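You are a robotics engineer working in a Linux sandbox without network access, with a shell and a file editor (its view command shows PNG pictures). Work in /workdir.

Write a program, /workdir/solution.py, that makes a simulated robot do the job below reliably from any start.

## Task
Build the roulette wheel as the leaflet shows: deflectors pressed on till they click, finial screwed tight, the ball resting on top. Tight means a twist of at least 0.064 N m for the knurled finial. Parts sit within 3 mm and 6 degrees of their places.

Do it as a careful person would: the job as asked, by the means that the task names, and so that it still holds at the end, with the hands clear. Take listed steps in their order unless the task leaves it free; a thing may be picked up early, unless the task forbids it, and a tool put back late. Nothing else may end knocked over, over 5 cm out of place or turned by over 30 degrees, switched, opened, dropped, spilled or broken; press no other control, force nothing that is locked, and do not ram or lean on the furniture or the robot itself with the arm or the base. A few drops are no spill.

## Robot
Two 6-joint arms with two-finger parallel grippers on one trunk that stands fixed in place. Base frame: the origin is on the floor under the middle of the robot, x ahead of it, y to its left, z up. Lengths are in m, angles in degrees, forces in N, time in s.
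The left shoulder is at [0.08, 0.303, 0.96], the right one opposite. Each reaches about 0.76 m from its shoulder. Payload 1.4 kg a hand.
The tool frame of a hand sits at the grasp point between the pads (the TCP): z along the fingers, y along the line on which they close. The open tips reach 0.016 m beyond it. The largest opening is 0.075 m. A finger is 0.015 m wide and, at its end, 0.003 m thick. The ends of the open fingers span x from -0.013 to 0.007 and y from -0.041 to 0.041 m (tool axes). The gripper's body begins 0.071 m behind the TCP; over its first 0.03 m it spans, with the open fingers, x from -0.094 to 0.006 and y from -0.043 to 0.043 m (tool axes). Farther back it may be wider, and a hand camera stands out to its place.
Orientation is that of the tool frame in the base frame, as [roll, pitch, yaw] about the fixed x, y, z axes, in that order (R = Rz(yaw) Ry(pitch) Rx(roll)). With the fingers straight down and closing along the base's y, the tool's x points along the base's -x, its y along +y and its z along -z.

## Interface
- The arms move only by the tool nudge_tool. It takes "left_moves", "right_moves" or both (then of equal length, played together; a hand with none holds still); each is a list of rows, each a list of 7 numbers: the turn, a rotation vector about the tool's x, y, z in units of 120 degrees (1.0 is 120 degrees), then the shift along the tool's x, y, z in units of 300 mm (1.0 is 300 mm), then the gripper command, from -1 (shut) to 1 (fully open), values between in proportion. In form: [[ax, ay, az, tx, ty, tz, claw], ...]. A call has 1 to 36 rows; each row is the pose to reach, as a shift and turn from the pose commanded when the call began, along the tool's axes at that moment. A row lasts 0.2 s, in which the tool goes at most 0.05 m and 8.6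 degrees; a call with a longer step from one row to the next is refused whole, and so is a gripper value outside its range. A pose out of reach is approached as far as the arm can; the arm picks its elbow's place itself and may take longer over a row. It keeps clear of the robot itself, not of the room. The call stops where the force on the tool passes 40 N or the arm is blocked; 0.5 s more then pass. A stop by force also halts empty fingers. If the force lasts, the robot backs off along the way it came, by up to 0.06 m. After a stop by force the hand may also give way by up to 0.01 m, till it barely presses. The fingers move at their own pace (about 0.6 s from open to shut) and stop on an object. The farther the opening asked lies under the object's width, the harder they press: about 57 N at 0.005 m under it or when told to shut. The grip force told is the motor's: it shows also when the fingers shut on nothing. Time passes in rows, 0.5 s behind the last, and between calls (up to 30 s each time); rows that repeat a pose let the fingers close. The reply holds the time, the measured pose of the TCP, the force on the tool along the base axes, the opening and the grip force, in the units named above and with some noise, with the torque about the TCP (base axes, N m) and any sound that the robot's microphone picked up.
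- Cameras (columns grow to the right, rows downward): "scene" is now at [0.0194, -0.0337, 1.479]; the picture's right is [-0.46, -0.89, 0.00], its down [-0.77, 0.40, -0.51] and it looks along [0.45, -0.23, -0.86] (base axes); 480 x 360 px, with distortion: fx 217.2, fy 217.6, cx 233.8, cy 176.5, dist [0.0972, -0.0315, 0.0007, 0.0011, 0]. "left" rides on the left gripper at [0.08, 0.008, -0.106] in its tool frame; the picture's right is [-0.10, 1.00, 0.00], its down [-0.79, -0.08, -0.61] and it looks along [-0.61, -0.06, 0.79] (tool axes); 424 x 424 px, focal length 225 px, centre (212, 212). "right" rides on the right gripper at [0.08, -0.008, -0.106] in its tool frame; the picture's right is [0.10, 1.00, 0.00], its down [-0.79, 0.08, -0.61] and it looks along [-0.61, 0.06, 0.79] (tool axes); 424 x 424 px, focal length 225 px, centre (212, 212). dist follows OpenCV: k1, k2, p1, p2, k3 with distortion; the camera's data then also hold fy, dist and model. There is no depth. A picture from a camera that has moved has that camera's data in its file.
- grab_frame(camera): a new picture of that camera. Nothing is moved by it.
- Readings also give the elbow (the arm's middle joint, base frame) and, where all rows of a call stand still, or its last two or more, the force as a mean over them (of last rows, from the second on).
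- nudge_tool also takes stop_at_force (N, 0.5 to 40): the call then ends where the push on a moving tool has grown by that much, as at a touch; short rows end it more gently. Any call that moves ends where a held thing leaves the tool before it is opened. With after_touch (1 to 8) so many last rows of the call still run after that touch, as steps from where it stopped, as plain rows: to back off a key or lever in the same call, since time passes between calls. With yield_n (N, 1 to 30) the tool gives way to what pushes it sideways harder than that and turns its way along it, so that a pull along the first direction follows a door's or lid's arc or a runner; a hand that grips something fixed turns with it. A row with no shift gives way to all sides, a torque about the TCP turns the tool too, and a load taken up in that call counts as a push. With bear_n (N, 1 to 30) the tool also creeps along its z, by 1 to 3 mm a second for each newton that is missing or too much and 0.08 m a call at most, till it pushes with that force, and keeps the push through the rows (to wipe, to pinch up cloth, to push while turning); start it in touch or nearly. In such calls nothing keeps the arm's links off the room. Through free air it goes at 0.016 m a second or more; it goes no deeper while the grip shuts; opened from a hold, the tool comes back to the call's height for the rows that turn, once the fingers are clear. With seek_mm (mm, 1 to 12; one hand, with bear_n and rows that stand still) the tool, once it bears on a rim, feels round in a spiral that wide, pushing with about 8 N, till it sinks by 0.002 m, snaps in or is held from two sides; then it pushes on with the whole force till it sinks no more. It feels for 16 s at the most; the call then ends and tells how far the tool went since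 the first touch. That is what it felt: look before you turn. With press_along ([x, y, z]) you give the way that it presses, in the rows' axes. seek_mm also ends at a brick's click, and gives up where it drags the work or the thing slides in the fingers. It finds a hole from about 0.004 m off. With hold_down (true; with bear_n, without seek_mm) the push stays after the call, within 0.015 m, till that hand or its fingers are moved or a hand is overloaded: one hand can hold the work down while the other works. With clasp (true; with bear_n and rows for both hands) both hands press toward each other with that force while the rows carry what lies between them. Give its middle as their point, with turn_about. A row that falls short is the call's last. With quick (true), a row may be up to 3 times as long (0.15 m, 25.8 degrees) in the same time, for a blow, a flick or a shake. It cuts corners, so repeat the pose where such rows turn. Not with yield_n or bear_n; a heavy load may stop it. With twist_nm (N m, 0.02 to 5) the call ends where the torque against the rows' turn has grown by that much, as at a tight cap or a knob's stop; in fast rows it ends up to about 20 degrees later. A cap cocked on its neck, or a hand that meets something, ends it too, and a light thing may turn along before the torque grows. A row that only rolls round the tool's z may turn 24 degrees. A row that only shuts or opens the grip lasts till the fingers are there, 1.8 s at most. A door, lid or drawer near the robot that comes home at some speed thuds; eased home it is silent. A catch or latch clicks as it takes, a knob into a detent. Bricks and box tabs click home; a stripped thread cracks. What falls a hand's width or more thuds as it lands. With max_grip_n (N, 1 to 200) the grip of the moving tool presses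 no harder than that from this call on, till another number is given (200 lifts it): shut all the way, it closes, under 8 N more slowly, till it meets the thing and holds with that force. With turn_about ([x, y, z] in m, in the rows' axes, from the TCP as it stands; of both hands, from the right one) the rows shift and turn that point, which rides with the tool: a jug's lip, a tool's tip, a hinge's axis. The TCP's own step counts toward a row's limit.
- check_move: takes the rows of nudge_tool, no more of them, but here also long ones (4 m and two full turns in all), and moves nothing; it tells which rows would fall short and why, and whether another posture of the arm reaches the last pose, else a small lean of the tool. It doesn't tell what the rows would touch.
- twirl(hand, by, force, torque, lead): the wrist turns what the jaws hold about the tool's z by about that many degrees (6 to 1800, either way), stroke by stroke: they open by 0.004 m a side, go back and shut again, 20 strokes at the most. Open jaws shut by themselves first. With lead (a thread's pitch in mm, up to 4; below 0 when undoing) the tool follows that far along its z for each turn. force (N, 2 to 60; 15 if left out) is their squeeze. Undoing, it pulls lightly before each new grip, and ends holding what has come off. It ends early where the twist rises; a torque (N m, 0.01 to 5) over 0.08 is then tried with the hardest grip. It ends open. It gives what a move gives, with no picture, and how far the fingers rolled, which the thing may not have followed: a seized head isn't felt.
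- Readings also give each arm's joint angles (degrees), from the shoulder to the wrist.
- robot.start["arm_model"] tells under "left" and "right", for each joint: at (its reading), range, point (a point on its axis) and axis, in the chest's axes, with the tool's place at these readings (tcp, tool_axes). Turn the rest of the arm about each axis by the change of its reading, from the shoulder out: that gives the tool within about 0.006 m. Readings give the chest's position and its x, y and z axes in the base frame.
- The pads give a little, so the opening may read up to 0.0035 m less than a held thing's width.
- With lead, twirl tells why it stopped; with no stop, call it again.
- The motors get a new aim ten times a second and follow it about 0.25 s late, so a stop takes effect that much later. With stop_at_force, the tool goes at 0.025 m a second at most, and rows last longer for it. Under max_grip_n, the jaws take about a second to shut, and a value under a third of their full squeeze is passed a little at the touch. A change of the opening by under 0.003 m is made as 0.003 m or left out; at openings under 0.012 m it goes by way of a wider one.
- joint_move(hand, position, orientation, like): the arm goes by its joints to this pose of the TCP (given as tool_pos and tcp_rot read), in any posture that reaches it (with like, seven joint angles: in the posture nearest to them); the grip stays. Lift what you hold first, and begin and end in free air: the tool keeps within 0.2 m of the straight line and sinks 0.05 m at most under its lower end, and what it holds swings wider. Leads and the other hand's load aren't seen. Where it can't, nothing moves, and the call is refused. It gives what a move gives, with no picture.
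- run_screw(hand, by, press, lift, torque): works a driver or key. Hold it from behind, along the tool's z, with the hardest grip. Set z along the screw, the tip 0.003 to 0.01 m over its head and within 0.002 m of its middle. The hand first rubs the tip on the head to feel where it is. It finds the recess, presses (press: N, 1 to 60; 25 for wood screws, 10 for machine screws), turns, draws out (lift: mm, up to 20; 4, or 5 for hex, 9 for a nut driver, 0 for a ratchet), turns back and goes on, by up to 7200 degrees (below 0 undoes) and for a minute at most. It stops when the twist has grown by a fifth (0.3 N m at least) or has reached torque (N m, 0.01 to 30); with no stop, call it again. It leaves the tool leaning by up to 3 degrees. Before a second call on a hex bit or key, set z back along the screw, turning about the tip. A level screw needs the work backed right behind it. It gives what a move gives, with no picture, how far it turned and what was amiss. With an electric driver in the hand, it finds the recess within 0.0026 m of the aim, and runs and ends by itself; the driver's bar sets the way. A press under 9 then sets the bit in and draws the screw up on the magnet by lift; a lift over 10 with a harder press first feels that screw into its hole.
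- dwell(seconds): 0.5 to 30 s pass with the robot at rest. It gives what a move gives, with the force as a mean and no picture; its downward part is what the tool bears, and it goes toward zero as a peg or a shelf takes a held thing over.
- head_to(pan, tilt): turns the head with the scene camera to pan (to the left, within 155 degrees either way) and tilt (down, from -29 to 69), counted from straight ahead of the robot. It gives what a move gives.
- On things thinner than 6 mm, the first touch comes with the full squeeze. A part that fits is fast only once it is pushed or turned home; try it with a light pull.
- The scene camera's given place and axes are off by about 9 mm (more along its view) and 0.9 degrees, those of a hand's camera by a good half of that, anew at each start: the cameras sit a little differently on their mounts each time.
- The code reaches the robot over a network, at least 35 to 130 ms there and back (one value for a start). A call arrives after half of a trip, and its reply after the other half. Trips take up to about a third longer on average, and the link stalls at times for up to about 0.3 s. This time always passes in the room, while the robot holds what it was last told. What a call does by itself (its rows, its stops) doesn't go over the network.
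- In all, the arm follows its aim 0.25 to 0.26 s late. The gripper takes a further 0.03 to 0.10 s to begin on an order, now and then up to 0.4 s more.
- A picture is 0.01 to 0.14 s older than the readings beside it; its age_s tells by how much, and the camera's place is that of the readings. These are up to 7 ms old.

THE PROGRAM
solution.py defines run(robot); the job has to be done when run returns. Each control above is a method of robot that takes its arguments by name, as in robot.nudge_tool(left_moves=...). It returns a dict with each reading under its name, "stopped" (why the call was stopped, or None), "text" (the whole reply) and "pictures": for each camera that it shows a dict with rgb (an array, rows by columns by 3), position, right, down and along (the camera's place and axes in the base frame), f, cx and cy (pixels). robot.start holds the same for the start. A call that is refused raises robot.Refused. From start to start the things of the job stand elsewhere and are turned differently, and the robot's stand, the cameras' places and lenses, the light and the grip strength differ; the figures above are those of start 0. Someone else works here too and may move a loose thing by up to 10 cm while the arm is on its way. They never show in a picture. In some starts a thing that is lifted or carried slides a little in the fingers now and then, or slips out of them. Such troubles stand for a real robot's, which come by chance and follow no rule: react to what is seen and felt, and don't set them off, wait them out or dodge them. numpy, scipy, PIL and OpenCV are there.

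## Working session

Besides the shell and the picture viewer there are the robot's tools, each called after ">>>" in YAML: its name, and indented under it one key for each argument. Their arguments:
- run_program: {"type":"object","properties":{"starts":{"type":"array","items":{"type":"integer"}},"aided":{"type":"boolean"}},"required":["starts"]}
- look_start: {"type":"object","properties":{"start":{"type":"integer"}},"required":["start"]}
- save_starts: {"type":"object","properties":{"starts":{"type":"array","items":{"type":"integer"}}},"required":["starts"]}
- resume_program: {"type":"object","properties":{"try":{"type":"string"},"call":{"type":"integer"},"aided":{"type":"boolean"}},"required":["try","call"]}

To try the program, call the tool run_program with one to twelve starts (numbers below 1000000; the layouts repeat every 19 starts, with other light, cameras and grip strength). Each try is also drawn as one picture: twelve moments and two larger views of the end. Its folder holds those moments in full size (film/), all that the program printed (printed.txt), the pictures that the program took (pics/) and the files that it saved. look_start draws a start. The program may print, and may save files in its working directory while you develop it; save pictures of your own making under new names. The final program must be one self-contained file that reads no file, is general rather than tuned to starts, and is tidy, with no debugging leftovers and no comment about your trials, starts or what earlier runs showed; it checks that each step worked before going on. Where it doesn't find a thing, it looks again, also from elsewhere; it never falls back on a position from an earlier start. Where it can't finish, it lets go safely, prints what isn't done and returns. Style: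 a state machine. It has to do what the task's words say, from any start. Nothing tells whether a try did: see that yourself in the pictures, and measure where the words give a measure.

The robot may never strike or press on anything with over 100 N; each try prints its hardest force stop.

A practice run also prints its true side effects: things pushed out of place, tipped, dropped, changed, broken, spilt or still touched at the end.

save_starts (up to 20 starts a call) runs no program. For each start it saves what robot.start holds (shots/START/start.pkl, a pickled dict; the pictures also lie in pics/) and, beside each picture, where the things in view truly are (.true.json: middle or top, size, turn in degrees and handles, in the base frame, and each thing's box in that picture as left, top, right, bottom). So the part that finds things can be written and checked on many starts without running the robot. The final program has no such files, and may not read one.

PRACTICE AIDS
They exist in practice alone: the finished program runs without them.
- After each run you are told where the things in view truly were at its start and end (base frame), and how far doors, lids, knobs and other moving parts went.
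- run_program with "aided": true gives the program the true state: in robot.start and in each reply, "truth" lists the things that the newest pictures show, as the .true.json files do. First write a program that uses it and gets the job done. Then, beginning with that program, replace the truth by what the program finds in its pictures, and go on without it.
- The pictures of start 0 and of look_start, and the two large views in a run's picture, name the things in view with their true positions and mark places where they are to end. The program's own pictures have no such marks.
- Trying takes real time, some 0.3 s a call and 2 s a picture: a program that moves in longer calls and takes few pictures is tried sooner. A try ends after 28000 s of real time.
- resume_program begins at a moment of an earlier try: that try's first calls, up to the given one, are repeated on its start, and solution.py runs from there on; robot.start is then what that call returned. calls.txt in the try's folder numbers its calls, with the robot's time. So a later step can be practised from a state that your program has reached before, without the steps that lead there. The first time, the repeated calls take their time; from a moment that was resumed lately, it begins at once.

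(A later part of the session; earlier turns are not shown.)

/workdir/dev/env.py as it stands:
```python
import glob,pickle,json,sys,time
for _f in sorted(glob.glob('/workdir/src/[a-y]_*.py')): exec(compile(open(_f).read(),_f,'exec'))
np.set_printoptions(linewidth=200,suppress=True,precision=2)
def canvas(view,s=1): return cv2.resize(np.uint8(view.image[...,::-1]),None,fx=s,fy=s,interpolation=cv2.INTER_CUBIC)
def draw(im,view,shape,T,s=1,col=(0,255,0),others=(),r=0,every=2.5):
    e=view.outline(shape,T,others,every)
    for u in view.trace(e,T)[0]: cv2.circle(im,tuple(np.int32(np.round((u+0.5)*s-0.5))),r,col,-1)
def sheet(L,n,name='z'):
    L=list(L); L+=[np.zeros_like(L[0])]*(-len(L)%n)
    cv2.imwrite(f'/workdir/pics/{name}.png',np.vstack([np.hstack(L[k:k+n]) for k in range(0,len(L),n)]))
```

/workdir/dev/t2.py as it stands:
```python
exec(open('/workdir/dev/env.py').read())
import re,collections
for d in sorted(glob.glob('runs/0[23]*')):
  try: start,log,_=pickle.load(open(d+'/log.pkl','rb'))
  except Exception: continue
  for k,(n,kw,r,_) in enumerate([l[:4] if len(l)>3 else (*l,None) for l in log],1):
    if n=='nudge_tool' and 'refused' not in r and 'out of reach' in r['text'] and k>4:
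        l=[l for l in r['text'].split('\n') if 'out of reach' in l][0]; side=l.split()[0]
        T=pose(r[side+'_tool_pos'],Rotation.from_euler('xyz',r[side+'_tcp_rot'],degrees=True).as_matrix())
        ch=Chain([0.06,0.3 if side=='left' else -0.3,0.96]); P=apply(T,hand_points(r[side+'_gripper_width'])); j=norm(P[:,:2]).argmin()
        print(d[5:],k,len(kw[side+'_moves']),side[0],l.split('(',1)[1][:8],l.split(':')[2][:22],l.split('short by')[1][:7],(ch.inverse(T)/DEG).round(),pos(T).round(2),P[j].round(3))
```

```bash
cd /workdir; cat src/f_bench.py
```

```text
# ------------------------------------------------------------------------- the bench and its motions

class Bench:
    """What is known of the table, and the moves and looks that do not touch anything."""
    PARKED = np.array([55, -20, 100, 80, 0, 0]) * DEG
    HINT = 0.65    # From this share of a kind's least score, a fit is worth another look.

    def __init__(self, robot):
        self.robot = robot
        self.calibration = Calibration()
        self.arms = [Arm(robot, side, self.calibration) for side in ('right', 'left')]
        self.bowl, self.leaflet, self.stand = Thing(BOWL), Thing(LEAFLET, name='leaflet'), Thing(STAND, name='stand')
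        self.parts = [Part(kind) for kind in KINDS.values() for _ in range(4 if kind.name == 'deflector' else 1)]
        self.leads, self.suspects, self.mistaken, self.bad_spots = [], [], {}, []
        self.ground, self.border = [], None
        self.working = None
        self.calibrated = set()
        self.bowl_found = False
        self.random = np.random.default_rng(0)

    def things(self, *without):
        """All that stands on the table."""
        return [thing for thing in [self.bowl, self.leaflet, self.stand] + self.parts
                if thing.place is not None and thing not in without and thing.carrier not in self.arms]

    def loose(self, *without):
        return [part for part in self.parts if part in self.things(*without) and not part.carrier]

    # ---- moving through the air

    def parking(self, arm):
        return self.PARKED * [arm.sign, 1, 1, 1, 1, 1]

    def use(self, arm):
        """One arm works at a time; the other waits out of the way."""
        if self.working not in (None, arm):
            self.travel(self.working, self.calibration.hand(self.working, self.parking(self.working)))
        self.working = arm

    def detours(self, arm, T):
        """Postures above a pose and nearer to the shoulder, with what each costs."""
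        up, back = grid([0, 0.03, 0.07, 0.12, 0.18], [0, 0.03, 0.08, 0.16]).T
        inward = -level(heading(pos(T) - arm.chain.base))
        q = arm.joints_for(pose(pos(T) + np.outer(up, UP) + np.outer(back, inward), axes(T)))
        usable = arm.chain.slack(q) > min(2 * DEG, arm.chain.slack(q[0]) - 1e-6)
        strain = np.maximum(arm.chain.strain(q) - arm.chain.strain(q[0]), 0)
        return q[usable], (up + 1.3 * back + 0.2 * strain)[usable]

    def travel(self, arm, goal, margin=0.022, pace=1.0):
        """Takes the hand to a true pose, over and round whatever is in the way."""
        self.use(arm)
        things = self.things()

        def room(q):
            return arm.clearance(self.calibration.hand(arm, q), things, floor=0.025)

        def is_free(a, b, least):
            count = 3 + int(abs(b - a).max() / (2.5 * DEG))
            return np.all(room(np.linspace(a, b, count)) > least)

        (exits, exit_costs), (entries, entry_costs) = self.detours(arm, arm.pose), self.detours(arm, goal)
        first, last = exits[0], entries[0]
        if arm.chain.slack(last) < 0:
            raise Trouble('a pose is out of reach')
        near_start, near_goal = (min(margin, room(q) - 2 * MM) for q in (first, last))
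        short = norm(pos(goal) - pos(arm.pose)) < 0.08
        if is_free(first, last, min(near_start, near_goal) if short else margin):
            return arm.swing(last, pace=pace)
        exit_room, entry_room = room(exits), room(entries)
        for k in np.argsort(np.add.outer(exit_costs, entry_costs), axis=None):
            i, j = divmod(k, len(entries))
            if (min(exit_room[i], entry_room[j]) > margin and is_free(first, exits[i], near_start)
                    and is_free(entries[j], last, near_goal) and is_free(exits[i], entries[j], margin)):
                for q in [exits[i]] * bool(i) + [entries[j]] * bool(j):
                    arm.swing(q, pace)
                return arm.swing(last, pace)
        raise Trouble('no free way for the hand')

    # ---- looking

    def viewpoints(self, arm, target, distance, yaw=None, pitch=0.0, aim=18 * DEG):
        """Hand poses from which the camera sees the target below the fingers, the best first."""
        radial = heading(target - arm.chain.base)
        turn, tip, farther = grid(steps(120, 10) * DEG, np.arange(0, 61, 6) * DEG, [1, 1.2, 1.5, 2]).T
        R = hand_axes(radial + turn, tip)
        ray = np.array([-math.sin(aim), 0, math.cos(aim)])
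        T = pose(target - np.einsum('nij,nj->ni', R, pos(arm.mount) + np.outer(distance * farther, ray)), R)
        q = arm.joints_for(T)
        order = np.argsort(abs(wrap(radial + turn - (radial if yaw is None else yaw))) + 2 * abs(tip - pitch)
                           + 3 * farther + arm.chain.strain(q))
        screens = [Thing(BARE_BOWL, self.bowl.pose), Thing(PLATE, np.eye(4)), self.leaflet]
        for k in order[(arm.chain.slack(q[order]) > 6 * DEG) & (q[order, 2] > 38 * DEG)]:
            eye = pos(T[k] @ arm.mount)
            if (not any(screen.hides(target[None], eye)[0] for screen in screens)
                    and arm.clearance(T[k], self.things(), floor=0.025) > 0.022):
                yield T[k]

    def look_at(self, arm, target, distance, **wishes):
        for T in self.viewpoints(arm, target, distance, **wishes):
            self.travel(arm, T)
            return arm.view()
        raise Trouble('no place to look from')

    def arm_for(self, place):
        """The arm that is best put to look at a place, ready to do so."""
        arm = min(self.arms, key=lambda arm: arm.distance(place) - 0.1 * (arm is self.working)
                  - 0.1 * (arm in self.calibrated) + 0.3 * (arm.distance(place) > 0.68))
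        self.calibrate(arm)
        return arm

    def accept(self, view, thing, found, least):
        """Takes a fit into the calibration, if it is good and no great surprise."""
        surprise = self.calibration.surprise(view, thing, found)
        trace('see', thing.name, found.score, found.count, surprise, gap(found.pose, thing.pose) / spread(MM, DEG))
        if found.score < least or found.count < 15 or surprise > 30:
            return False
        self.calibration.learn(view, thing, found)
        return True

    def see_bowl(self, view):
        doubt, prior = self.calibration.doubt(view, self.bowl), self.bowl.pose
        others = [part for part in self.parts if part.carrier]
        start = search(view, BARE_BOWL, prior, doubt, others).pose
        play = min(3 / math.sqrt(np.linalg.inv(doubt)[5, 5]), math.pi / 4)
        if play > 2.5 * DEG:
            turns = steps(play, 0.25 * DEG)
            pegs = view.outline(PEGS_ALONE, start, whole=True)
            scores = view.score(pegs, start @ upright((0, 0, 0), turns), 1) - 0.1 * (turns / play) ** 2
            start = start @ upright((0, 0, 0), turns[scores.argmax()])
        return self.accept(view, self.bowl, fit([(view, BOWL)], start, prior, doubt, (2, 1.5), others), 0.6)

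    def see(self, view, thing, slack=0.0):
        """Tells whether a view shows a thing at about its place, and learns from that."""
        if self.bowl in (thing, thing.carrier):
            return self.see_bowl(view)

        def best_fit():
            return search(view, thing.shape, thing.pose, self.calibration.doubt(view, thing), self.things(thing))

        if thing not in self.parts:
            return self.accept(view, thing, best_fit(), 0.7)
        found = judged(view, thing.kind, best_fit())
        if found.score > thing.kind.least and found.count >= 15 and self.calibration.surprise(view, thing, found) > 12:
            trace('nudged', thing.name)
            self.calibration.loosen(thing)
            found = judged(view, thing.kind, best_fit())
        seen = self.accept(view, thing, found, thing.kind.least - slack)
        if seen and thing.name == 'wheel':
            thing.place = thing.place @ upright((0, 0, 0), wheel_turn(view, thing.pose))
        return seen

    def check_bowl(self, view):
        """The bowl must show at its place, unless the wheel in the hand hides most of it."""
        held = [view.arm.held] if view.arm.held else []
        if not self.see_bowl(view) and len(view.outline(BOWL, self.bowl.pose, held)) > 80:
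            self.bowl_found = False
            raise Trouble('the bowl is not where it was')

    def close_view(self, arm, part, turn=0.0):
        return self.look_at(arm, part.centre, 0.17 + part.kind.radius, yaw=heading(part.centre - arm.chain.base) + turn)

    def see_held(self, view):
        """Finds how the part lies between the fingers."""
        part, turn = view.arm.held, np.kron(np.eye(2), axes(view.hand))
        prior = view.hand @ part.gripped
        play = turn @ variances(np.array([1.5, 0.4, 1.0]) * MM, np.array([0.4, 0.5, 1.5]) * DEG) @ turn.T
        found = search(view, part.shape, prior, play + misreading(view.eye, part))
        doubt = play + misreading(view.eye, part, 5)
        part.place = inv(view.hand) @ moved(prior, play @ np.linalg.solve(doubt, gap(found.pose, prior)))
        if part.name == 'wheel':
            turn = upright((0, 0, 0), wheel_turn(view, view.hand @ part.place))
            part.place, part.gripped = part.place @ turn, part.gripped @ turn
        trace('held', found.score, found.count, gap(part.place, part.gripped) / spread(MM, DEG))
        return found.score

    # ---- finding the bowl

    def park(self):
        """Takes both arms up and aside, before anything is known of the table."""
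        for arm in self.arms:
            arm.glide(raised(arm.read, max(1.04 - arm.read[2, 3], 0.001)))
            arm.swing(self.parking(arm))

    def head_look(self, pan, tilt):
        self.robot.head_to(pan=float(pan), tilt=float(tilt))
        return head_view(self.robot.grab_frame(camera='scene')['pictures']['scene'])

    def spot_bowl(self):
        """The bowl and the leaflet, as the head's camera sees them."""
        self.use(None)
        first = self.robot.start['head pan, tilt'][0]
        for turn in (0, -30, 30, -60, 60):
            view = self.head_look(first + turn, 50)
            place, score = spot_bowl(view)
            if score > 0.42:
                if self.calibrated:
                    return place, self.leaflet.pose
                leaflet, contrast = spot_leaflet(view, place)
                if contrast > 0.25:
                    return place, leaflet
        raise Trouble('the bowl and the leaflet were not found')

    def find_bowl(self):
        """Finds the bowl from afar, then exactly.  At first, its side that faces the leaflet is the back."""
        place, leaflet = self.spot_bowl()
        if not self.calibrated:
            self.calibration.put(self.leaflet, leaflet, standing(0.015, 3 * DEG))
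        front = self.bowl if self.calibrated else self.leaflet
        self.calibration.put(self.bowl, upright([*place[:2], TABLE], heading(front.pose[:, 0])),
                             standing(0.015, 12 * DEG))
        if self.calibrated:
            arm = min(self.calibrated, key=lambda arm: arm.distance(place))
            if not self.see_bowl(self.look_at(arm, place + 0.05 * UP, 0.27, pitch=10 * DEG)):
                raise Trouble('the bowl is not where it seemed to be')
        else:
            self.arm_for(place)
            self.leaflet.place = moved(leaflet, [*(pos(self.bowl.pose) - place)[:2], 0, 0, 0, 0])
        self.bowl_found = True

    def calibrate(self, arm):
        """Finds the camera's place on the hand and the arm's errors, from looks into the bowl."""
        if arm in self.calibrated:
            return
        self.use(arm)
        centre = pos(self.bowl.pose) + 0.05 * UP
        radial, views = heading(centre - arm.chain.base), []
        for turn, pitch, distance in ((0, 10, 0.27), (-50, 10, 0.24), (50, 10, 0.24), (0, 30, 0.23)):
            goal = next(self.viewpoints(arm, centre, distance, radial + turn * DEG, pitch * DEG), None)
            if goal is not None:
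                self.travel(arm, goal)
                views.append(arm.picture())
        saved, (arm.mount, score) = self.calibration.save(), fit_mount(arm.first_mount, views)
        if score < 0.4 or not all(self.see_bowl(view.without_hand()) for view in views):
            self.calibration.restore(saved)
            self.bowl_found = False
            raise Trouble(f'the {arm.side} camera did not see the bowl where it was')
        self.calibrated.add(arm)

    # ---- finding the parts

    def masked(self, view, *without):
        """The view with all known things left out, after learning from them."""
        for thing in self.things(*without):
            if not thing.carrier and view.share_in_sight(thing) > 0.3:
                self.see(view, thing)
        for thing in self.things(*without):
            self.mask(view, thing)
        return view

    def mask(self, view, thing):
        view.cover_shape(thing.shape, thing.pose, 3 if isinstance(thing, Part) else 5)
        if thing.name == 'ball':
            view.cover_shape(STAND, raised(thing.pose, -0.01))

    def scan(self, centre, radius, within):
        """Masked views that between them show the table round a place, from within some distance."""
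        cells = grid(centre[0] + steps(radius, 0.02), centre[1] + steps(radius, 0.02), [TABLE + 5 * MM])
        cells = cells[(norm(cells - centre) < radius) & (cells[:, 0] > 0.18) & (self.leaflet.local(cells)[:, 1] < -0.03)
                      & (np.minimum(*[arm.distance(cells) for arm in self.arms]) < 0.77)
                      & (clearance(cells[:, None], self.things()) > 0.015)]
        views, unaimed = [], norm(cells - centre) < 0.47
        while len(views) < 8 / within and unaimed.any():
            gain = (norm(cells[unaimed, None] - cells) < 0.1) @ (1.3 - norm(cells - centre) / radius)
            if views and gain.max() < 4:
                break
            target = cells[unaimed][gain.argmax()]
            unaimed &= norm(cells - target) > 0.06
            arm = self.arm_for(target)
            yaw = heading(target - arm.chain.base) + self.random.uniform(-40, 40) * DEG * (self.border is not None)
            goals = self.viewpoints(arm, target, min(0.26, 0.7 * within), yaw)
            goal = next((T for T in goals if T[2, 3] > TABLE + 0.07), None)
            if goal is not None:
                self.travel(arm, goal)
                view = self.masked(arm.view())
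                shown = view.shows(view.project(cells[:, None] + 0.01 * level(QUARTERS))).all(1)
                unseen = ~(view.takes_in(cells, within) & shown)
                cells, unaimed, views = cells[unseen], unaimed[unseen], views + [view]
                trace('scan', arm.side, target, len(cells))
        return views

    def look_for(self, kind, views):
        """Looks for the lost parts of a kind in the views, and in the close ones that are added on the way."""
        lost = [part for part in self.parts if part.kind is kind and part.place is None]
        tried, searched = list(self.mistaken.get(kind, [])), 0
        while lost and searched < len(views) < 50:
            sightings = [(view, view.spot(kind, place)) for view in views[searched:]
                         for place in likely_places(view.without_hand(), kind, 8 if kind.paint is jagged else 3)]
            searched = len(views)
            for view, found in sorted(sightings, key=lambda sighting: -sighting[1].score):
                view.recall()
                T = view.hand @ found.pose
                if (lost and found.score > self.HINT * kind.least and all(norm(pos(T) - at) > 0.012 for at in tried)
                        and view.shows(view.project(apply(T, kind.shape.centre[None])))[0]):
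                    tried.append(pos(T))
                    if self.confirm(lost[-1], T, view, views):
                        lost.pop()

    def look_for_parts(self, centre, radius, within):
        """Looks for the parts whose places are unknown, round a place."""
        views = self.scan(centre, radius, within)
        for kind in KINDS.values():
            self.look_for(kind, views)
        self.ground += [apply(thing.pose, thing.shape.points)[:, :2] for thing in self.things()]
        self.border = ConvexHull(np.vstack(self.ground)).equations

    def sighted(self, view, part, T):
        """Starts afresh with a part that a view seems to show at this pose."""
        self.put(part, T, 0.03)
        found = fit([(view, part.shape)], T, part.pose, self.calibration.doubt(view, part), (1.5, 1.5))
        self.accept(view, part, found, 0)

    def confirm(self, part, T, first, views):
        """Takes a part to be where the first view seems to show it, if two more or a close one agree."""
        self.put(part, T, 0.03)
        saved = self.calibration.save()
        self.sighted(first, part, T)
        others = [view for view in views if view is not first and view.share_in_sight(part) > 0.6]
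        votes = [self.see(view, part) for view in sorted(others, key=lambda view: norm(view.eye - part.centre))[:3]]
        trace('try', part.name, part.centre, tilt_of(part.pose) / DEG, votes)
        confirmed = votes.count(True) > 1 and not part.askew
        try:
            for turn in () if confirmed else (0, 50 * DEG):
                view = self.masked(self.close_view(first.arm, part, turn), part)
                found = view.spot(part.kind, part.centre * [1, 1, 0] + TABLE * UP)
                trace('close', found.score)
                if found.score > part.kind.least:
                    self.sighted(view, part, view.hand @ found.pose)
                confirmed = found.score > part.kind.least or self.see(view, part)
                if confirmed:
                    views.append(view)
                if confirmed or found.score < self.HINT * part.kind.least:
                    break
        except Trouble as trouble:
            print(f'No close look at a possible {part.name}: {trouble}')
        if not confirmed:
            self.calibration.restore(saved)
            part.place = None
            return False
        trace('found', part.name, part.centre, tilt_of(part.pose) / DEG)
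        for view in views:
            view.recall()
            self.mask(view, part)
        return True

    def put(self, part, T, shift):
        """Notes that a part lies on the table at about this pose; flat, unless it plainly leans."""
        part.inspected, part.tried = False, []
        turn = 12 * DEG if 1 < part.kind.copies < 36 else 0.1 * DEG
        if tilt_of(T) > 4 * DEG:
            return self.calibration.put(part, T, variances([shift, shift, 3 * MM, 4 * DEG, 4 * DEG, 4 * DEG]))
        floors = TABLE + part.kind.floors
        self.calibration.put(part, upright([*pos(T)[:2], floors[abs(floors - T[2, 3]).argmin()]], heading(T[:, 0])),
                             standing(shift, turn, np.ptp(floors) / 2))
```

```bash
cd /workdir; cat src/k_fitting.py
```

```text
# -------------------------------------------------------------------------------------- fitting

class Fitter(Handler):
    """Fits the held part into the bowl.  Heights count from the part's goal."""
    TWIST, TWIST_GRIP, THREAD, THREAD_PITCH, MOST_STROKES = 0.11, 16, 6 * MM, 1 * MM, 50
    AIMS = np.array(4 * [(0, 0)] + [(1.5, 0), (-1.5, 0), (3, 0), (-3, 0), (0, 0), (0, 1.5), (0, -1.5)]) * MM
    SUNK = 3.3 * MM

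    def hand_at(self, carry, height, aside=0.0):
        return pose(height * UP + aside) @ self.bowl.pose @ carry.goal @ inv(carry.part.place)

    def offset(self, carry):
        return pos(carry.part.pose) - pos(self.bowl.pose @ carry.goal)

    def look(self, carry):
        """Where the part is from its goal, by sight."""
        self.check_grip(carry.arm)
        view = carry.arm.view()
        self.see_held(view)
        self.check_bowl(view)
        return self.offset(carry)

    def align(self, carry, height, within):
        self.look(carry)
        carry.arm.settle(self.hand_at(carry, height), within)
        trace('aligned', height / MM, gap(carry.arm.pose, self.hand_at(carry, height)) / spread(MM, DEG))

    def approach(self, carry):
        kind = carry.part.kind
        self.travel(carry.arm, self.hand_at(carry, max(SPINDLE_TOP, kind.gate) + 0.025 - kind.seat))
        self.align(carry, kind.gate - kind.seat + 0.012, 1.2 * MM)

    def lower(self, carry, height, aside=0.0, **options):
        """Lowers the part, which the soft arm does gently; gives the height at which it then is."""
        carry.arm.line(self.hand_at(carry, height, aside), touching=True, **options)
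        trace('lower', height / MM, self.offset(carry) / MM, carry.arm.force, carry.arm.sounds, carry.arm.reply['stopped'])
        return self.offset(carry)[2]

    def wriggle(self, carry, height):
        """Lowers the part slowly, in small circles, so that it finds its way over an edge."""
        arm, u = carry.arm, np.arange(1, 31) / 30
        circles = 2 * MM * np.minimum(u / 0.2, (1 - u) / 0.15).clip(0, 1)[:, None] * level(u * 8 * math.pi)
        step = gap(arm.command_for(self.hand_at(carry, height)), arm.command)
        path = moved(arm.command, np.outer(u, step))
        arm.send(pose(pos(path) + circles, axes(path)), touching=True)
        trace('wriggle', height / MM, self.offset(carry) / MM, arm.force)
        return self.offset(carry)[2]

    def centre(self, carry, height):
        """Feels where a ring lies in the hand, from how far it can go each way round the spindle's thin end."""
        arm, part, ends = carry.arm, carry.part, []
        arm.settle(self.hand_at(carry, height))
        for way in level(QUARTERS[[0, 2, 1, 3]]):
            self.lower(carry, height, 7 * MM * way)
            ends.append(self.offset(carry) * [1, 1, 0])
        trace('centre', np.mean(ends, 0) / MM)
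        shift = pose(-np.mean(ends, 0) @ axes(arm.pose))
        part.place, part.gripped = shift @ part.place, shift @ part.gripped

    def twist(self, carry, height):
        """Presses the part down with a twist, for a close fit binds at some turns.  The wheel and cross go back."""
        arm, part, goal = carry.arm, carry.part, carry.goal
        carry.goal = max(goal @ upright((0, 0, 0), np.array([15, -15]) * DEG),
                         key=lambda T: arm.reaches(self.bowl.pose @ raised(T, height) @ inv(part.place)))
        reached = self.lower(carry, height)
        if part.kind.copies < 36:
            carry.goal = goal
            reached = self.lower(carry, height)
        return reached

    def dabs(self, carry):
        """Dabs the part onto its peg or spindle till it holds fast; yields how far it sank and missed the aim.

        The camera cannot tell how far off the part is, but where it rests on the top, that is known.
        """
        arm, part, gate = carry.arm, carry.part, carry.part.kind.gate - carry.part.kind.seat
        self.approach(carry)
        self.look(carry)
        for count, (along, across) in enumerate(self.AIMS):
            aim = along * unit(np.cross(arm.pose[:3, 1], -UP)) + across * arm.pose[:3, 1]
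            arm.dab(self.hand_at(carry, gate, aim))
            sunk = gate - self.look(carry)[2]
            trace('dab', count, self.offset(carry) / MM, aim / MM, arm.force)
            if sunk < (0 if count else self.SUNK):
                ray = unit(pos(part.place) - pos(arm.mount))
                slope = arm.pose[2, :3] @ ray
                shift = pose(ray * sunk * slope / (slope ** 2 + 0.06))
                part.place, part.gripped = shift @ part.place, shift @ part.gripped
            trace('rests', self.offset(carry) / MM)
            yield sunk, norm((self.offset(carry) - aim)[:2])
            down = self.offset(carry)[2] < gate - self.SUNK
            self.lower(carry, gate + 5 * MM, self.offset(carry) * [1, 1, 0])
            if down and arm.force[2] < -3.5:
                return
        raise Trouble(f'the {part.name} did not go on')

    def is_threaded(self, carry):
        offset = self.offset(carry)
        return norm(offset[:2]) < 5 * MM and offset[2] < carry.part.kind.gate - carry.part.kind.seat

    def engage(self, carry):
        """Gets the part onto the spindle."""
        for sunk, _ in self.dabs(carry):
            if sunk > self.SUNK:
                return

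    def withdraw(self, carry, gap=4 * MM):
        arm = carry.arm
        arm.rise(0, touching=True)
        if arm.held:
            self.release(arm, gap)
        arm.rise(max(SPINDLE_TOP + TABLE + TIP + 0.015 - arm.pose[2, 3], 0.035))

    def press(self, carry):
        """Presses a deflector down, and harder if that took it onto its peg; tells whether it clicked."""
        aside = self.offset(carry) * [1, 1, 0]
        for force in (8, 14, 22):
            self.lower(carry, 0, aside, push=-force * UP)
            carry.fast = 'snap' in carry.arm.sounds or 'click' in carry.arm.sounds
            if carry.fast or self.lower(carry, 0, aside) > self.SUNK:
                break
        return carry.fast

    def press_on(self, carry):
        """Presses a deflector onto its peg till it clicks, or holds against a light pull."""
        carry.arm.sounds = ''
        if not any((miss < 2 * MM or sunk > self.SUNK) and self.press(carry) for sunk, miss in self.dabs(carry)):
            self.press(carry)
        self.withdraw(carry, 3 * MM)

    def slide_down(self, carry):
        """Takes a ring over the spindle's shoulder and on as far as the hand can go."""
        kind = carry.part.kind
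        shoulder, height, sticks = SHOULDER - kind.seat, self.offset(carry)[2], 0
        for _ in range(20):
            if height > shoulder - 7 * MM:
                if sticks % 3:
                    self.centre(carry, shoulder + 3 * MM)
                else:
                    self.look(carry)
                carry.arm.settle(self.hand_at(carry, shoulder + 5 * MM), 0.5 * MM)
                height = self.wriggle(carry, shoulder - 7 * MM)
            target = max(height - 0.015, kind.drop - 4 * MM)
            height = self.lower(carry, target)
            if height > max(target + 5 * MM, kind.drop + self.SUNK):
                sticks += 1
                if kind.copies == 36 or height < shoulder - 7 * MM:
                    height = self.twist(carry, target - min(sticks - 1, 4) * 2 * MM)
            if height < kind.drop + self.SUNK and target < kind.drop:
                return
            if sticks > 6:
                break
        raise Trouble(f'the {kind.name} sticks on the spindle')

    def slide_on(self, carry):
        """A part on the spindle may hold on to the bowl, so it is always let go before the hand lifts."""
        if self.is_threaded(carry):
            turn = heading((inv(self.bowl.pose @ carry.goal) @ carry.part.pose)[:, 0])
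            self.swing_round(carry, turn, 0, self.offset(carry)[2], touching=True)
        else:
            self.engage(carry)
        try:
            self.slide_down(carry)
        finally:
            self.withdraw(carry)

    def stroke_ends(self, carry):
        """How far the hand can swing about the spindle, anticlockwise and clockwise."""
        arm, angles = carry.arm, np.arange(-200, 201, 5) * DEG
        hands = self.bowl.pose @ upright((0, 0, 0), angles) @ carry.goal @ inv(carry.part.place)
        barred = angles[(arm.reaches(hands) < 8 * DEG) | (self.room(hands, 0.036, self.things()) < 3 * MM)]
        return (min(barred[barred > 0].min(initial=4) - 5 * DEG, 100 * DEG),
                max(barred[barred < 0].max(initial=-4) + 5 * DEG, -100 * DEG))

    def swing_round(self, carry, start, end, height, **options):
        """Swings the hand about the spindle; gives the angle at which it then is."""
        arm, first = carry.arm, self.hand_at(carry, 0)

        def commands(u):
            turns = upright((0, 0, 0), start + u * (end - start))
            hands = raised(self.bowl.pose @ turns @ inv(self.bowl.pose) @ first, height)
            return arm.chain.forward(arm.joints_for(hands) + arm.sag)

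        arm.send(arm.eased(commands), **options)
        return heading((inv(self.bowl.pose) @ arm.pose @ inv(first) @ self.bowl.pose)[:, 0])

    def tighten(self, carry):
        """Turns the finial stroke by stroke, till it takes the twist twice running."""
        arm, (back, forth) = carry.arm, self.stroke_ends(carry)
        trace('ends', back / DEG, forth / DEG)
        angle, height, stops = 0.0, min(self.offset(carry)[2], self.THREAD), 0
        for _ in range(self.MOST_STROKES):
            reached = self.swing_round(carry, angle, forth, height - 3 * MM, touching=True, twist_nm=self.TWIST)
            height = max(height - self.THREAD_PITCH * (angle - reached) / (2 * math.pi), 0)
            stops = stops + 1 if arm.reply['stopped'] else 0
            trace('stroke', angle / DEG, reached / DEG, height / MM, self.offset(carry) / MM, arm.force, arm.reply[arm.side + '_ft_torque'], bool(arm.reply['stopped']))
            carry.fast = stops > 1 and angle - reached < 20 * DEG
            if carry.fast:
                return
            arm.set_opening(carry.part.kind.width + 9 * MM)
            angle = self.swing_round(carry, reached, back, height)
            arm.settle(self.bowl.pose @ upright((0, 0, 0), angle) @ inv(self.bowl.pose) @ self.hand_at(carry, height),
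                       1.2 * MM)
            arm.set_opening(0, max_grip_n=self.TWIST_GRIP)
            if arm.opening < carry.part.kind.width - 6 * MM:
                break
        raise Trouble('the finial did not get tight')

    def screw_on(self, carry):
        if not self.is_threaded(carry):
            self.engage(carry)
        try:
            self.tighten(carry)
        finally:
            self.withdraw(carry)

    def lay_on(self, carry):
        """Lays the ball into the finial's cup."""
        self.approach(carry)
        self.align(carry, 4 * MM, 0.5 * MM)
        self.align(carry, 4 * MM, 0.5 * MM)
        for depth in (3 * MM, 7 * MM, 11 * MM):
            if self.lower(carry, -depth) > 2.5 * MM - depth:
                break
        self.withdraw(carry, 5 * MM)

    def seen_height(self, view, part, goal):
        """How far above its goal a view shows a part, on the goal's axis, and how well."""
        self.check_bowl(view)
        shifts, best = grid(steps(MM, 0.5 * MM), steps(MM, 0.5 * MM), steps(4 * MM, 0.5 * MM)), (0.0, 0.0)
        for height in np.arange(0, part.kind.gate - part.kind.seat + 8 * MM, 8 * MM):
            T = raised(self.bowl.pose @ goal, height)
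            edges = view.outline(part.shape, T, self.things(part))
            scores = view.score_shifts(edges, T, shifts, 0.7) * min(len(edges) / 25, 1)
            best = max(best, (scores.max(), height + shifts[scores.argmax(), 2]))
        trace('height', part.name, best[0], best[1] / MM)
        return best[::-1]

    def is_home(self, carry):
        """Looks whether a part sits at its seat, or has dropped beyond the fingers; if not, notes where it is."""
        arm, part, target = carry.arm, carry.part, pos(self.bowl.pose @ carry.seat)
        for turn in (None, 40 * DEG, -40 * DEG):
            view = arm.view() if turn is None else self.look_at(
                arm, target, 0.15 + SPINDLE_TOP - part.kind.seat, yaw=heading(target - arm.chain.base) + turn)
            height, score = self.seen_height(view, part, carry.seat)
            shows, place = score > (0.7 if part.name == 'ball' else 0.35), raised(carry.seat, height)
            twist, sure = 0.0, True
            if part.name == 'wheel':
                T = self.bowl.pose @ raised(carry.goal, height)
                twist, sure = wrap(heading(carry.goal[:, 0]) + wheel_turn(view, T)), green_pocket(view, T) is not None
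            low = height < max(4.2 * MM, part.kind.drop - 4 * MM)
            home = shows or carry.fast if part.name == 'deflector' else shows and low and abs(twist) < 3.5 * DEG
            if sure and (home or shows and low):
                break
        part.place, part.inspected = carry.seat if home else place @ upright((0, 0, 0), twist), True
        if not (shows or home):
            self.lose(part)
        return home and (carry.fast or part.name != 'finial')
```

```bash
cd /workdir; cat dev/up.py; cat /tmp/t2.py; cat dev/dbg.py; cat dev/rq.py; cat dev/lg.sh; ls dev; ls | head -50
```

```text
"""up.py: state of a run at a call, carried over into the CURRENT sources.  exec this; gives B and all names."""
import sys,pickle,os,time
sys.path.insert(0,'/workdir/dev'); import rp
exec(open('/workdir/dev/env.py').read()); exec(compile(open('/workdir/src/z_machine.py').read(),'z','exec'))
def state(run,upto):
    f=f'/tmp/state_{os.path.basename(rp.rundir(run))}_{upto}.pkl'
    if not os.path.exists(f):
        ns=rp.replay(run,upto); b=ns['B']; c=b.calibration; T=[b.bowl,b.leaflet,b.stand]+b.parts; O=T+b.arms
        D=dict(errors=c.errors,cov=c.covariance,postures=c.postures,order=[T.index(t) for t in c.things],
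               things=[(t.place,O.index(t.carrier) if t.carrier else None,{k:getattr(t,k) for k in('grasp','gripped','inspected','tried') if hasattr(t,k)}) for t in T],
               arms=[{k:v for k,v in vars(a).items() if k not in('robot','calibration','chain','held')} for a in b.arms],
               border=b.border,ground=b.ground,todo=[(k.name,s) for k,s in b.todo],cal=[b.arms.index(a) for a in b.calibrated],
               working=b.working and b.arms.index(b.working),fitted=[T.index(t) for t in b.fitted])
        pickle.dump(D,open(f,'wb'))
    D=pickle.load(open(f,'rb')); start,log,_=pickle.load(open(rp.rundir(run)+'/log.pkl','rb'))
    B=Builder(rp.Fake(start,log,10**9)); B.robot.k=upto; c=B.calibration; T=[B.bowl,B.leaflet,B.stand]+B.parts; O=T+B.arms
    c.errors,c.covariance,c.postures,c.things=D['errors'],D['cov'],D['postures'],[T[i] for i in D['order']]
    for t,(place,car,more) in zip(T,D['things']):
        t.place,t.carrier=place,None if car is None else O[car]; vars(t).update(more)
        if t.carrier in B.arms: t.carrier.held=t
    for a,v in zip(B.arms,D['arms']): vars(a).update(v)
    B.border,B.ground,B.todo=D['border'],D['ground'],[(KINDS[k],s) for k,s in D['todo']]; B.calibrated={B.arms[i] for i in D['cal']}
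    B.working=None if D['working'] is None else B.arms[D['working']]; B.fitted=[T[i] for i in D['fitted']]; B.bowl_found=True; B.log=log
    return B
def part(B,name,k=0): return [p for p in B.parts if p.name==name][k]
def show(c): print('carry',c.part and c.part.name,round(c.cost,2),c.arm and c.arm.side,c.arm and round(c.part.kind.pitch[c.grasp[1]]/DEG),'seat' if c.seat is not None else 'table',None if c.goal is None else (pos(c.goal),round(tilt_of(c.goal)/DEG)))
exec(open('/workdir/dev/up.py').read())
def why(B,p):
  print(p.name,pos(p.pose),heading(p.pose[:,0])/DEG,'outside',B.outside(pos(p.pose)))
  for arm in B.arms:
    hands=(p.pose@p.kind.grasps); H=hands.reshape(-1,4,4); q=arm.joints_for(H); q2=arm.joints_for(raised(H,0.05))
    sl=np.minimum(arm.chain.slack(q),arm.chain.slack(q2)); jl=np.minimum(q-arm.chain.LOW,arm.chain.HIGH-q).min(-1)
    k=np.where(jl>-3*DEG)[0]; print(arm.side,'r',arm.distance(pos(p.pose)),len(k),'in joint range')
    if not len(k): continue
    op=p.kind.width+12*MM; room=B.room(H[k],op,B.things(p)); pts=apply(H[k],hand_points(op))
    for n in np.argsort(-np.minimum(sl[k]*0.2,room))[:7]:
        i=k[n]; print('  pitch %d'%round(p.kind.pitch[i%len(p.kind.pitch)]/DEG),np.round(q[i]/DEG),'slack %.1f jl %.1f room %.1f'%(sl[i]/DEG,jl[i]/DEG,room[n]*1e3),{t.name:round(float(clearance(pts[n][None],[t])[0])*1e3,1) for t in B.things(p) if clearance(pts[n][None],[t])[0]<0.008})
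B=state('061_start82',307); why(B,[p for p in B.loose() if p.name=='deflector'][0])
B=state('061_start74',404); why(B,part(B,'spacer')); p=part(B,'spacer'); print(norm((pos(p.pose)-pos(B.bowl.pose))[:2]),B.leaflet.local(pos(p.pose)))

import pickle, time, traceback
np.set_printoptions(linewidth=200,suppress=True,precision=2)
class Rec:
    def __init__(s,robot): s.r=robot; s.start=robot.start; s.Refused=robot.Refused; s.log=[]; s.pics=0; s.marks=[]
    def __getattr__(s,name):
        def call(**kw):
            try: rep=getattr(s.r,name)(**kw)
            except s.Refused as e: s.log.append((name,kw,{'refused':str(e)},None)); raise
            if name!='grab_frame': rep={k:v for k,v in rep.items() if k!='pictures'}
            s.log.append((name,kw,rep,None))
            if name=='grab_frame': rep['pictures'][kw['camera']]['call']=len(s.log)
            if rep.get('heard'): print('   HEARD',rep['heard'],'call',len(s.log))
            if rep.get('stopped'): print('   STOPPED',str(rep['stopped'])[:80],'call',len(s.log))
            return rep
        return call
_print=print
_LOG=open('log.txt','w')
def print(*a): _print(*a,file=_LOG,flush=True)
def show_truth(robot,name):
    T=[r for n,kw,r,_ in robot.log if n=='grab_frame'][-1].get('truth') or []; bw=[t for t in T if 'bowl' in t['name']]
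    for t in T:
        if name in t['name'] and bw and norm(np.subtract(t['centre'],bw[0]['centre'])[:2])<0.15:
            B=upright([*bw[0]['centre'][:2],TABLE],bw[0]['yaw']*DEG); print('  TRUTH',t['name'],(np.array(t['centre'])-pos(B))@axes(B)*1e3,'yaw',t['yaw']-bw[0]['yaw'],'tilt',t['tilt'])
_verify=Builder.on_verify
def _v(self):
    name=self.carry.part.name
    try: return _verify(self)
    finally: show_truth(self.robot,name)
Builder.on_verify=_v
_accept=Bench.accept
def _a(self,view,thing,found,*a,**k):
    ROBOT.marks.append((view.call,thing.name,view.camera,thing.pose,found.pose,found.score)); global _CALL; _CALL=view.call
    r=_accept(self,view,thing,found,*a,**k); _CALL=None; return r
Bench.accept=_a; _CALL=None
_held=Bench.see_held
def _h(self,view,*a,**k):
    p=view.arm.held; T=p.pose; r=_held(self,view,*a,**k); ROBOT.marks.append((view.call,p.name,view.camera,T,p.pose,0.0)); return r
Bench.see_held=_h
_init=HandView.__init__
def _i(self,arm,picture): _init(self,arm,picture); self.call=picture.get('call',0)
HandView.__init__=_i
def trace(*items):
    if items[0]=='STATE': items+=('cpu',int(time.process_time()))
    print(*[f'{x:.2f}' if isinstance(x,float) else x for x in items],f'#{_CALL or len(ROBOT.log)}')
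def run(robot):
    global ROBOT,B
    ROBOT=Rec(robot); B=Builder(ROBOT)
    try: B.run()
    except Exception: print(traceback.format_exc()); _print(traceback.format_exc()[-400:])
    _print('left',[k.name for k,_ in B.todo],'cpu',int(time.process_time()))
    pickle.dump((robot.start,ROBOT.log,ROBOT.marks),open('log.pkl','wb'))
"""rq.py run upto: replays a run's logged replies through the CURRENT solution.py (smoke test; valid while the calls agree)"""
import sys,pickle,os
sys.path.insert(0,'/workdir/dev'); from rp import *
d=rundir(sys.argv[1]); start,log,_=pickle.load(open(d+'/log.pkl','rb'))
os.makedirs('/tmp/rq',exist_ok=True); os.chdir('/tmp/rq'); ns={'__name__':'__main__'}; exec(compile(open('/workdir/solution.py').read(),'sol','exec'),ns)
F=Fake(start,log,int(sys.argv[2]))
try: ns['run'](F)
except Stop: pass
print('calls',F.k)
#!/bin/bash
# lg.sh start from to [regex]
d=$(ls -d /workdir/runs/*start$1 | tail -1); [ -d /workdir/runs/$1 ] && d=/workdir/runs/$1
awk -v a=$2 -v b=$3 '{n=split($0,x,"#"); if (n>1) k=x[n]+0; if (k>=a && k<=b) print}' $d/log.txt | grep -E "${4:-.}" | sed -E 's/ +/ /g; s/\[ /[/g' | cut -c1-${W:-150}
aid.py
ba.py
bak
bowl_fit.pkl
bowlba.py
close.pkl
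cq.py
crop.py
data.py
dbg.py
det.py
det.sh
det2.py
ds.py
e1.py
e2.py
e3.py
e4.py
e5.py
e6.py
edges.py
eng.py
env.py
errfit.py
g.sh
grip_fit.pkl
grip_obs.pkl
gripba.py
gripba2.py
hd.py
kin.py
lg.sh
lib0.py
mk_heads.py
mkset.py
mv.py
names.py
only_cam.py
only_defl.py
only_drag.py
only_pinch.py
only_reach.py
only_survey.py
only_wheel.py
ov.py
p.py
prof.py
rec.py
replay.py
rp.py
rq.py
sets
sight.pkl
slam.py
sm.py
sv.py
t1.py
t10.py
t11.py
t12.py
t13.py
t2.py
t20.py
t21.py
t22.py
t23.py
t24.py
t25.py
t26.py
t27.py
t28.py
t29.py
t3.py
t30.py
t31.py
t32.py
t33.py
t34.py
t35.py
t36.py
t37.py
t38.py
t39.py
t4.py
t40.py
t41.py
t42.py
t43.py
t44.py
t45.py
t5.py
t6.py
t7.py
t8.py
t9.py
t_b2.py
t_ball.py
t_calls.py
t_cast.py
t_cast2.py
t_cast3.py
t_close.py
t_cmd.py
t_fs.py
t_kin.py
t_miss.py
t_mv.py
t_push.py
t_roll.py
t_sb.py
t_slips.py
t_tow.py
t_tr.py
t_worker.py
th.py
tr.py
up.py
views.py
x1.py
x10.py
x2.py
x3.py
x4.py
x5.py
x6.py
x7.py
x8.py
x9.py
xb.py
zoom.py
__pycache__
dev
layouts.txt
mk.sh
pics
runs
shots
solution.py
src
start0
```

```bash
cd /workdir; OMP_NUM_THREADS=1 python3 /tmp/t2.py; ls runs | tail -12; ls runs/061_start74 runs/061_start74/film
```

```text
deflector [0.23 0.32 0.74] 75.08452402393365 outside -0.006751123821306798
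right r 0.6469078822243453 17 in joint range
  pitch 45 [ 69.  79.  35.  25.  31. -33.] slack 1.0 jl 13.3 room 3.0 {'cone': 3.0}
  pitch 49 [ 68.  74.  47.  15.  34. -31.] slack 1.0 jl 24.6 room -2.5 {'cone': -2.5}
  pitch 53 [ 68.  72.  54.   6.  36. -30.] slack 1.0 jl 32.4 room -5.5 {'cone': -5.5}
  pitch 37 [75. 79. 33. 28.  3. -0.] slack -2.6 jl 10.9 room 12.0 {}
  pitch 57 [ 67.  70.  60.  -3.  39. -28.] slack 1.0 jl 38.5 room -29.1 {'cone': -3.6}
  pitch 41 [75. 72. 48. 15.  3. -0.] slack -2.9 jl 26.5 room -29.8 {}
  pitch 45 [75. 68. 59.  4.  3. -0.] slack -3.3 jl 36.6 room -33.1 {}
left r 0.17569212802321735 96 in joint range
  pitch -31 [-23.  36. 135.  34.  22.  40.] slack 2.5 jl 39.9 room 12.0 {}
  pitch -27 [-21.  32. 138.  31.  20.  43.] slack 2.4 jl 37.0 room 12.0 {}
  pitch -23 [-19.  29. 141.  28.  18.  45.] slack 2.3 jl 34.2 room 12.0 {}
  pitch -19 [-17.  26. 143.  25.  15.  48.] slack 2.2 jl 31.5 room 12.0 {}
  pitch -35 [-24.  39. 132.  37.  24.  37.] slack 2.7 jl 43.0 room 7.6 {}
  pitch -15 [-15.  22. 146.  23.  13.  51.] slack 2.1 jl 29.1 room 12.0 {}
  pitch -11 [-12.  20. 148.  21.  10.  54.] slack 2.1 jl 26.8 room 12.0 {}
spacer [ 0.64 -0.4   0.74] 0.0022367407400526737 outside -0.24727617744633779
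right r 0.5899684149819028 166 in joint range
  pitch 29 [ -6.  74.  39.  42. -20.  42.] slack 10.8 jl 17.1 room -13.3 {'bowl': -13.3}
  pitch 33 [ -5.  69.  50.  33. -23.  42.] slack 24.0 jl 27.8 room -14.2 {'bowl': -14.2}
  pitch 25 [ -7.  77.  32.  47. -13.  32.] slack -2.8 jl 9.5 room -14.3 {'bowl': -14.3}
  pitch 53 [-20.  71.  53.  30.  49. -57.] slack 29.5 jl 30.9 room -14.8 {'bowl': -14.8, 'cone': -4.8}
  pitch 29 [ -7.  70.  47.  35. -15.  32.] slack 20.2 jl 24.7 room -15.0 {'bowl': -15.0}
  pitch 49 [-19.  72.  49.  35.  45. -58.] slack 24.6 jl 26.9 room -15.3 {'bowl': -15.3, 'cone': -2.5}
  pitch 37 [ -4.  66.  58.  26. -25.  41.] slack 33.1 jl 35.9 room -15.4 {'bowl': -15.4}
left r 0.9103962252216812 0 in joint range
0.14766548739233842 [ 0.07 -0.15 -0.  ]
060_start13
060_start2
061_start70
061_start71
061_start72
061_start73
061_start74
061_start75
061_start76
061_start78
061_start82
061_start83
runs/061_start74:
calls.txt
film
film.png
log.pkl
log.txt
pics
printed.txt
solution.py

runs/061_start74/film:
00_0s.png
01_31s.png
02_60s.png
03_102s.png
04_162s.png
05_244s.png
06_341s.png
07_422s.png
08_588s.png
09_812s.png
10_905s.png
11_1042s.png
```

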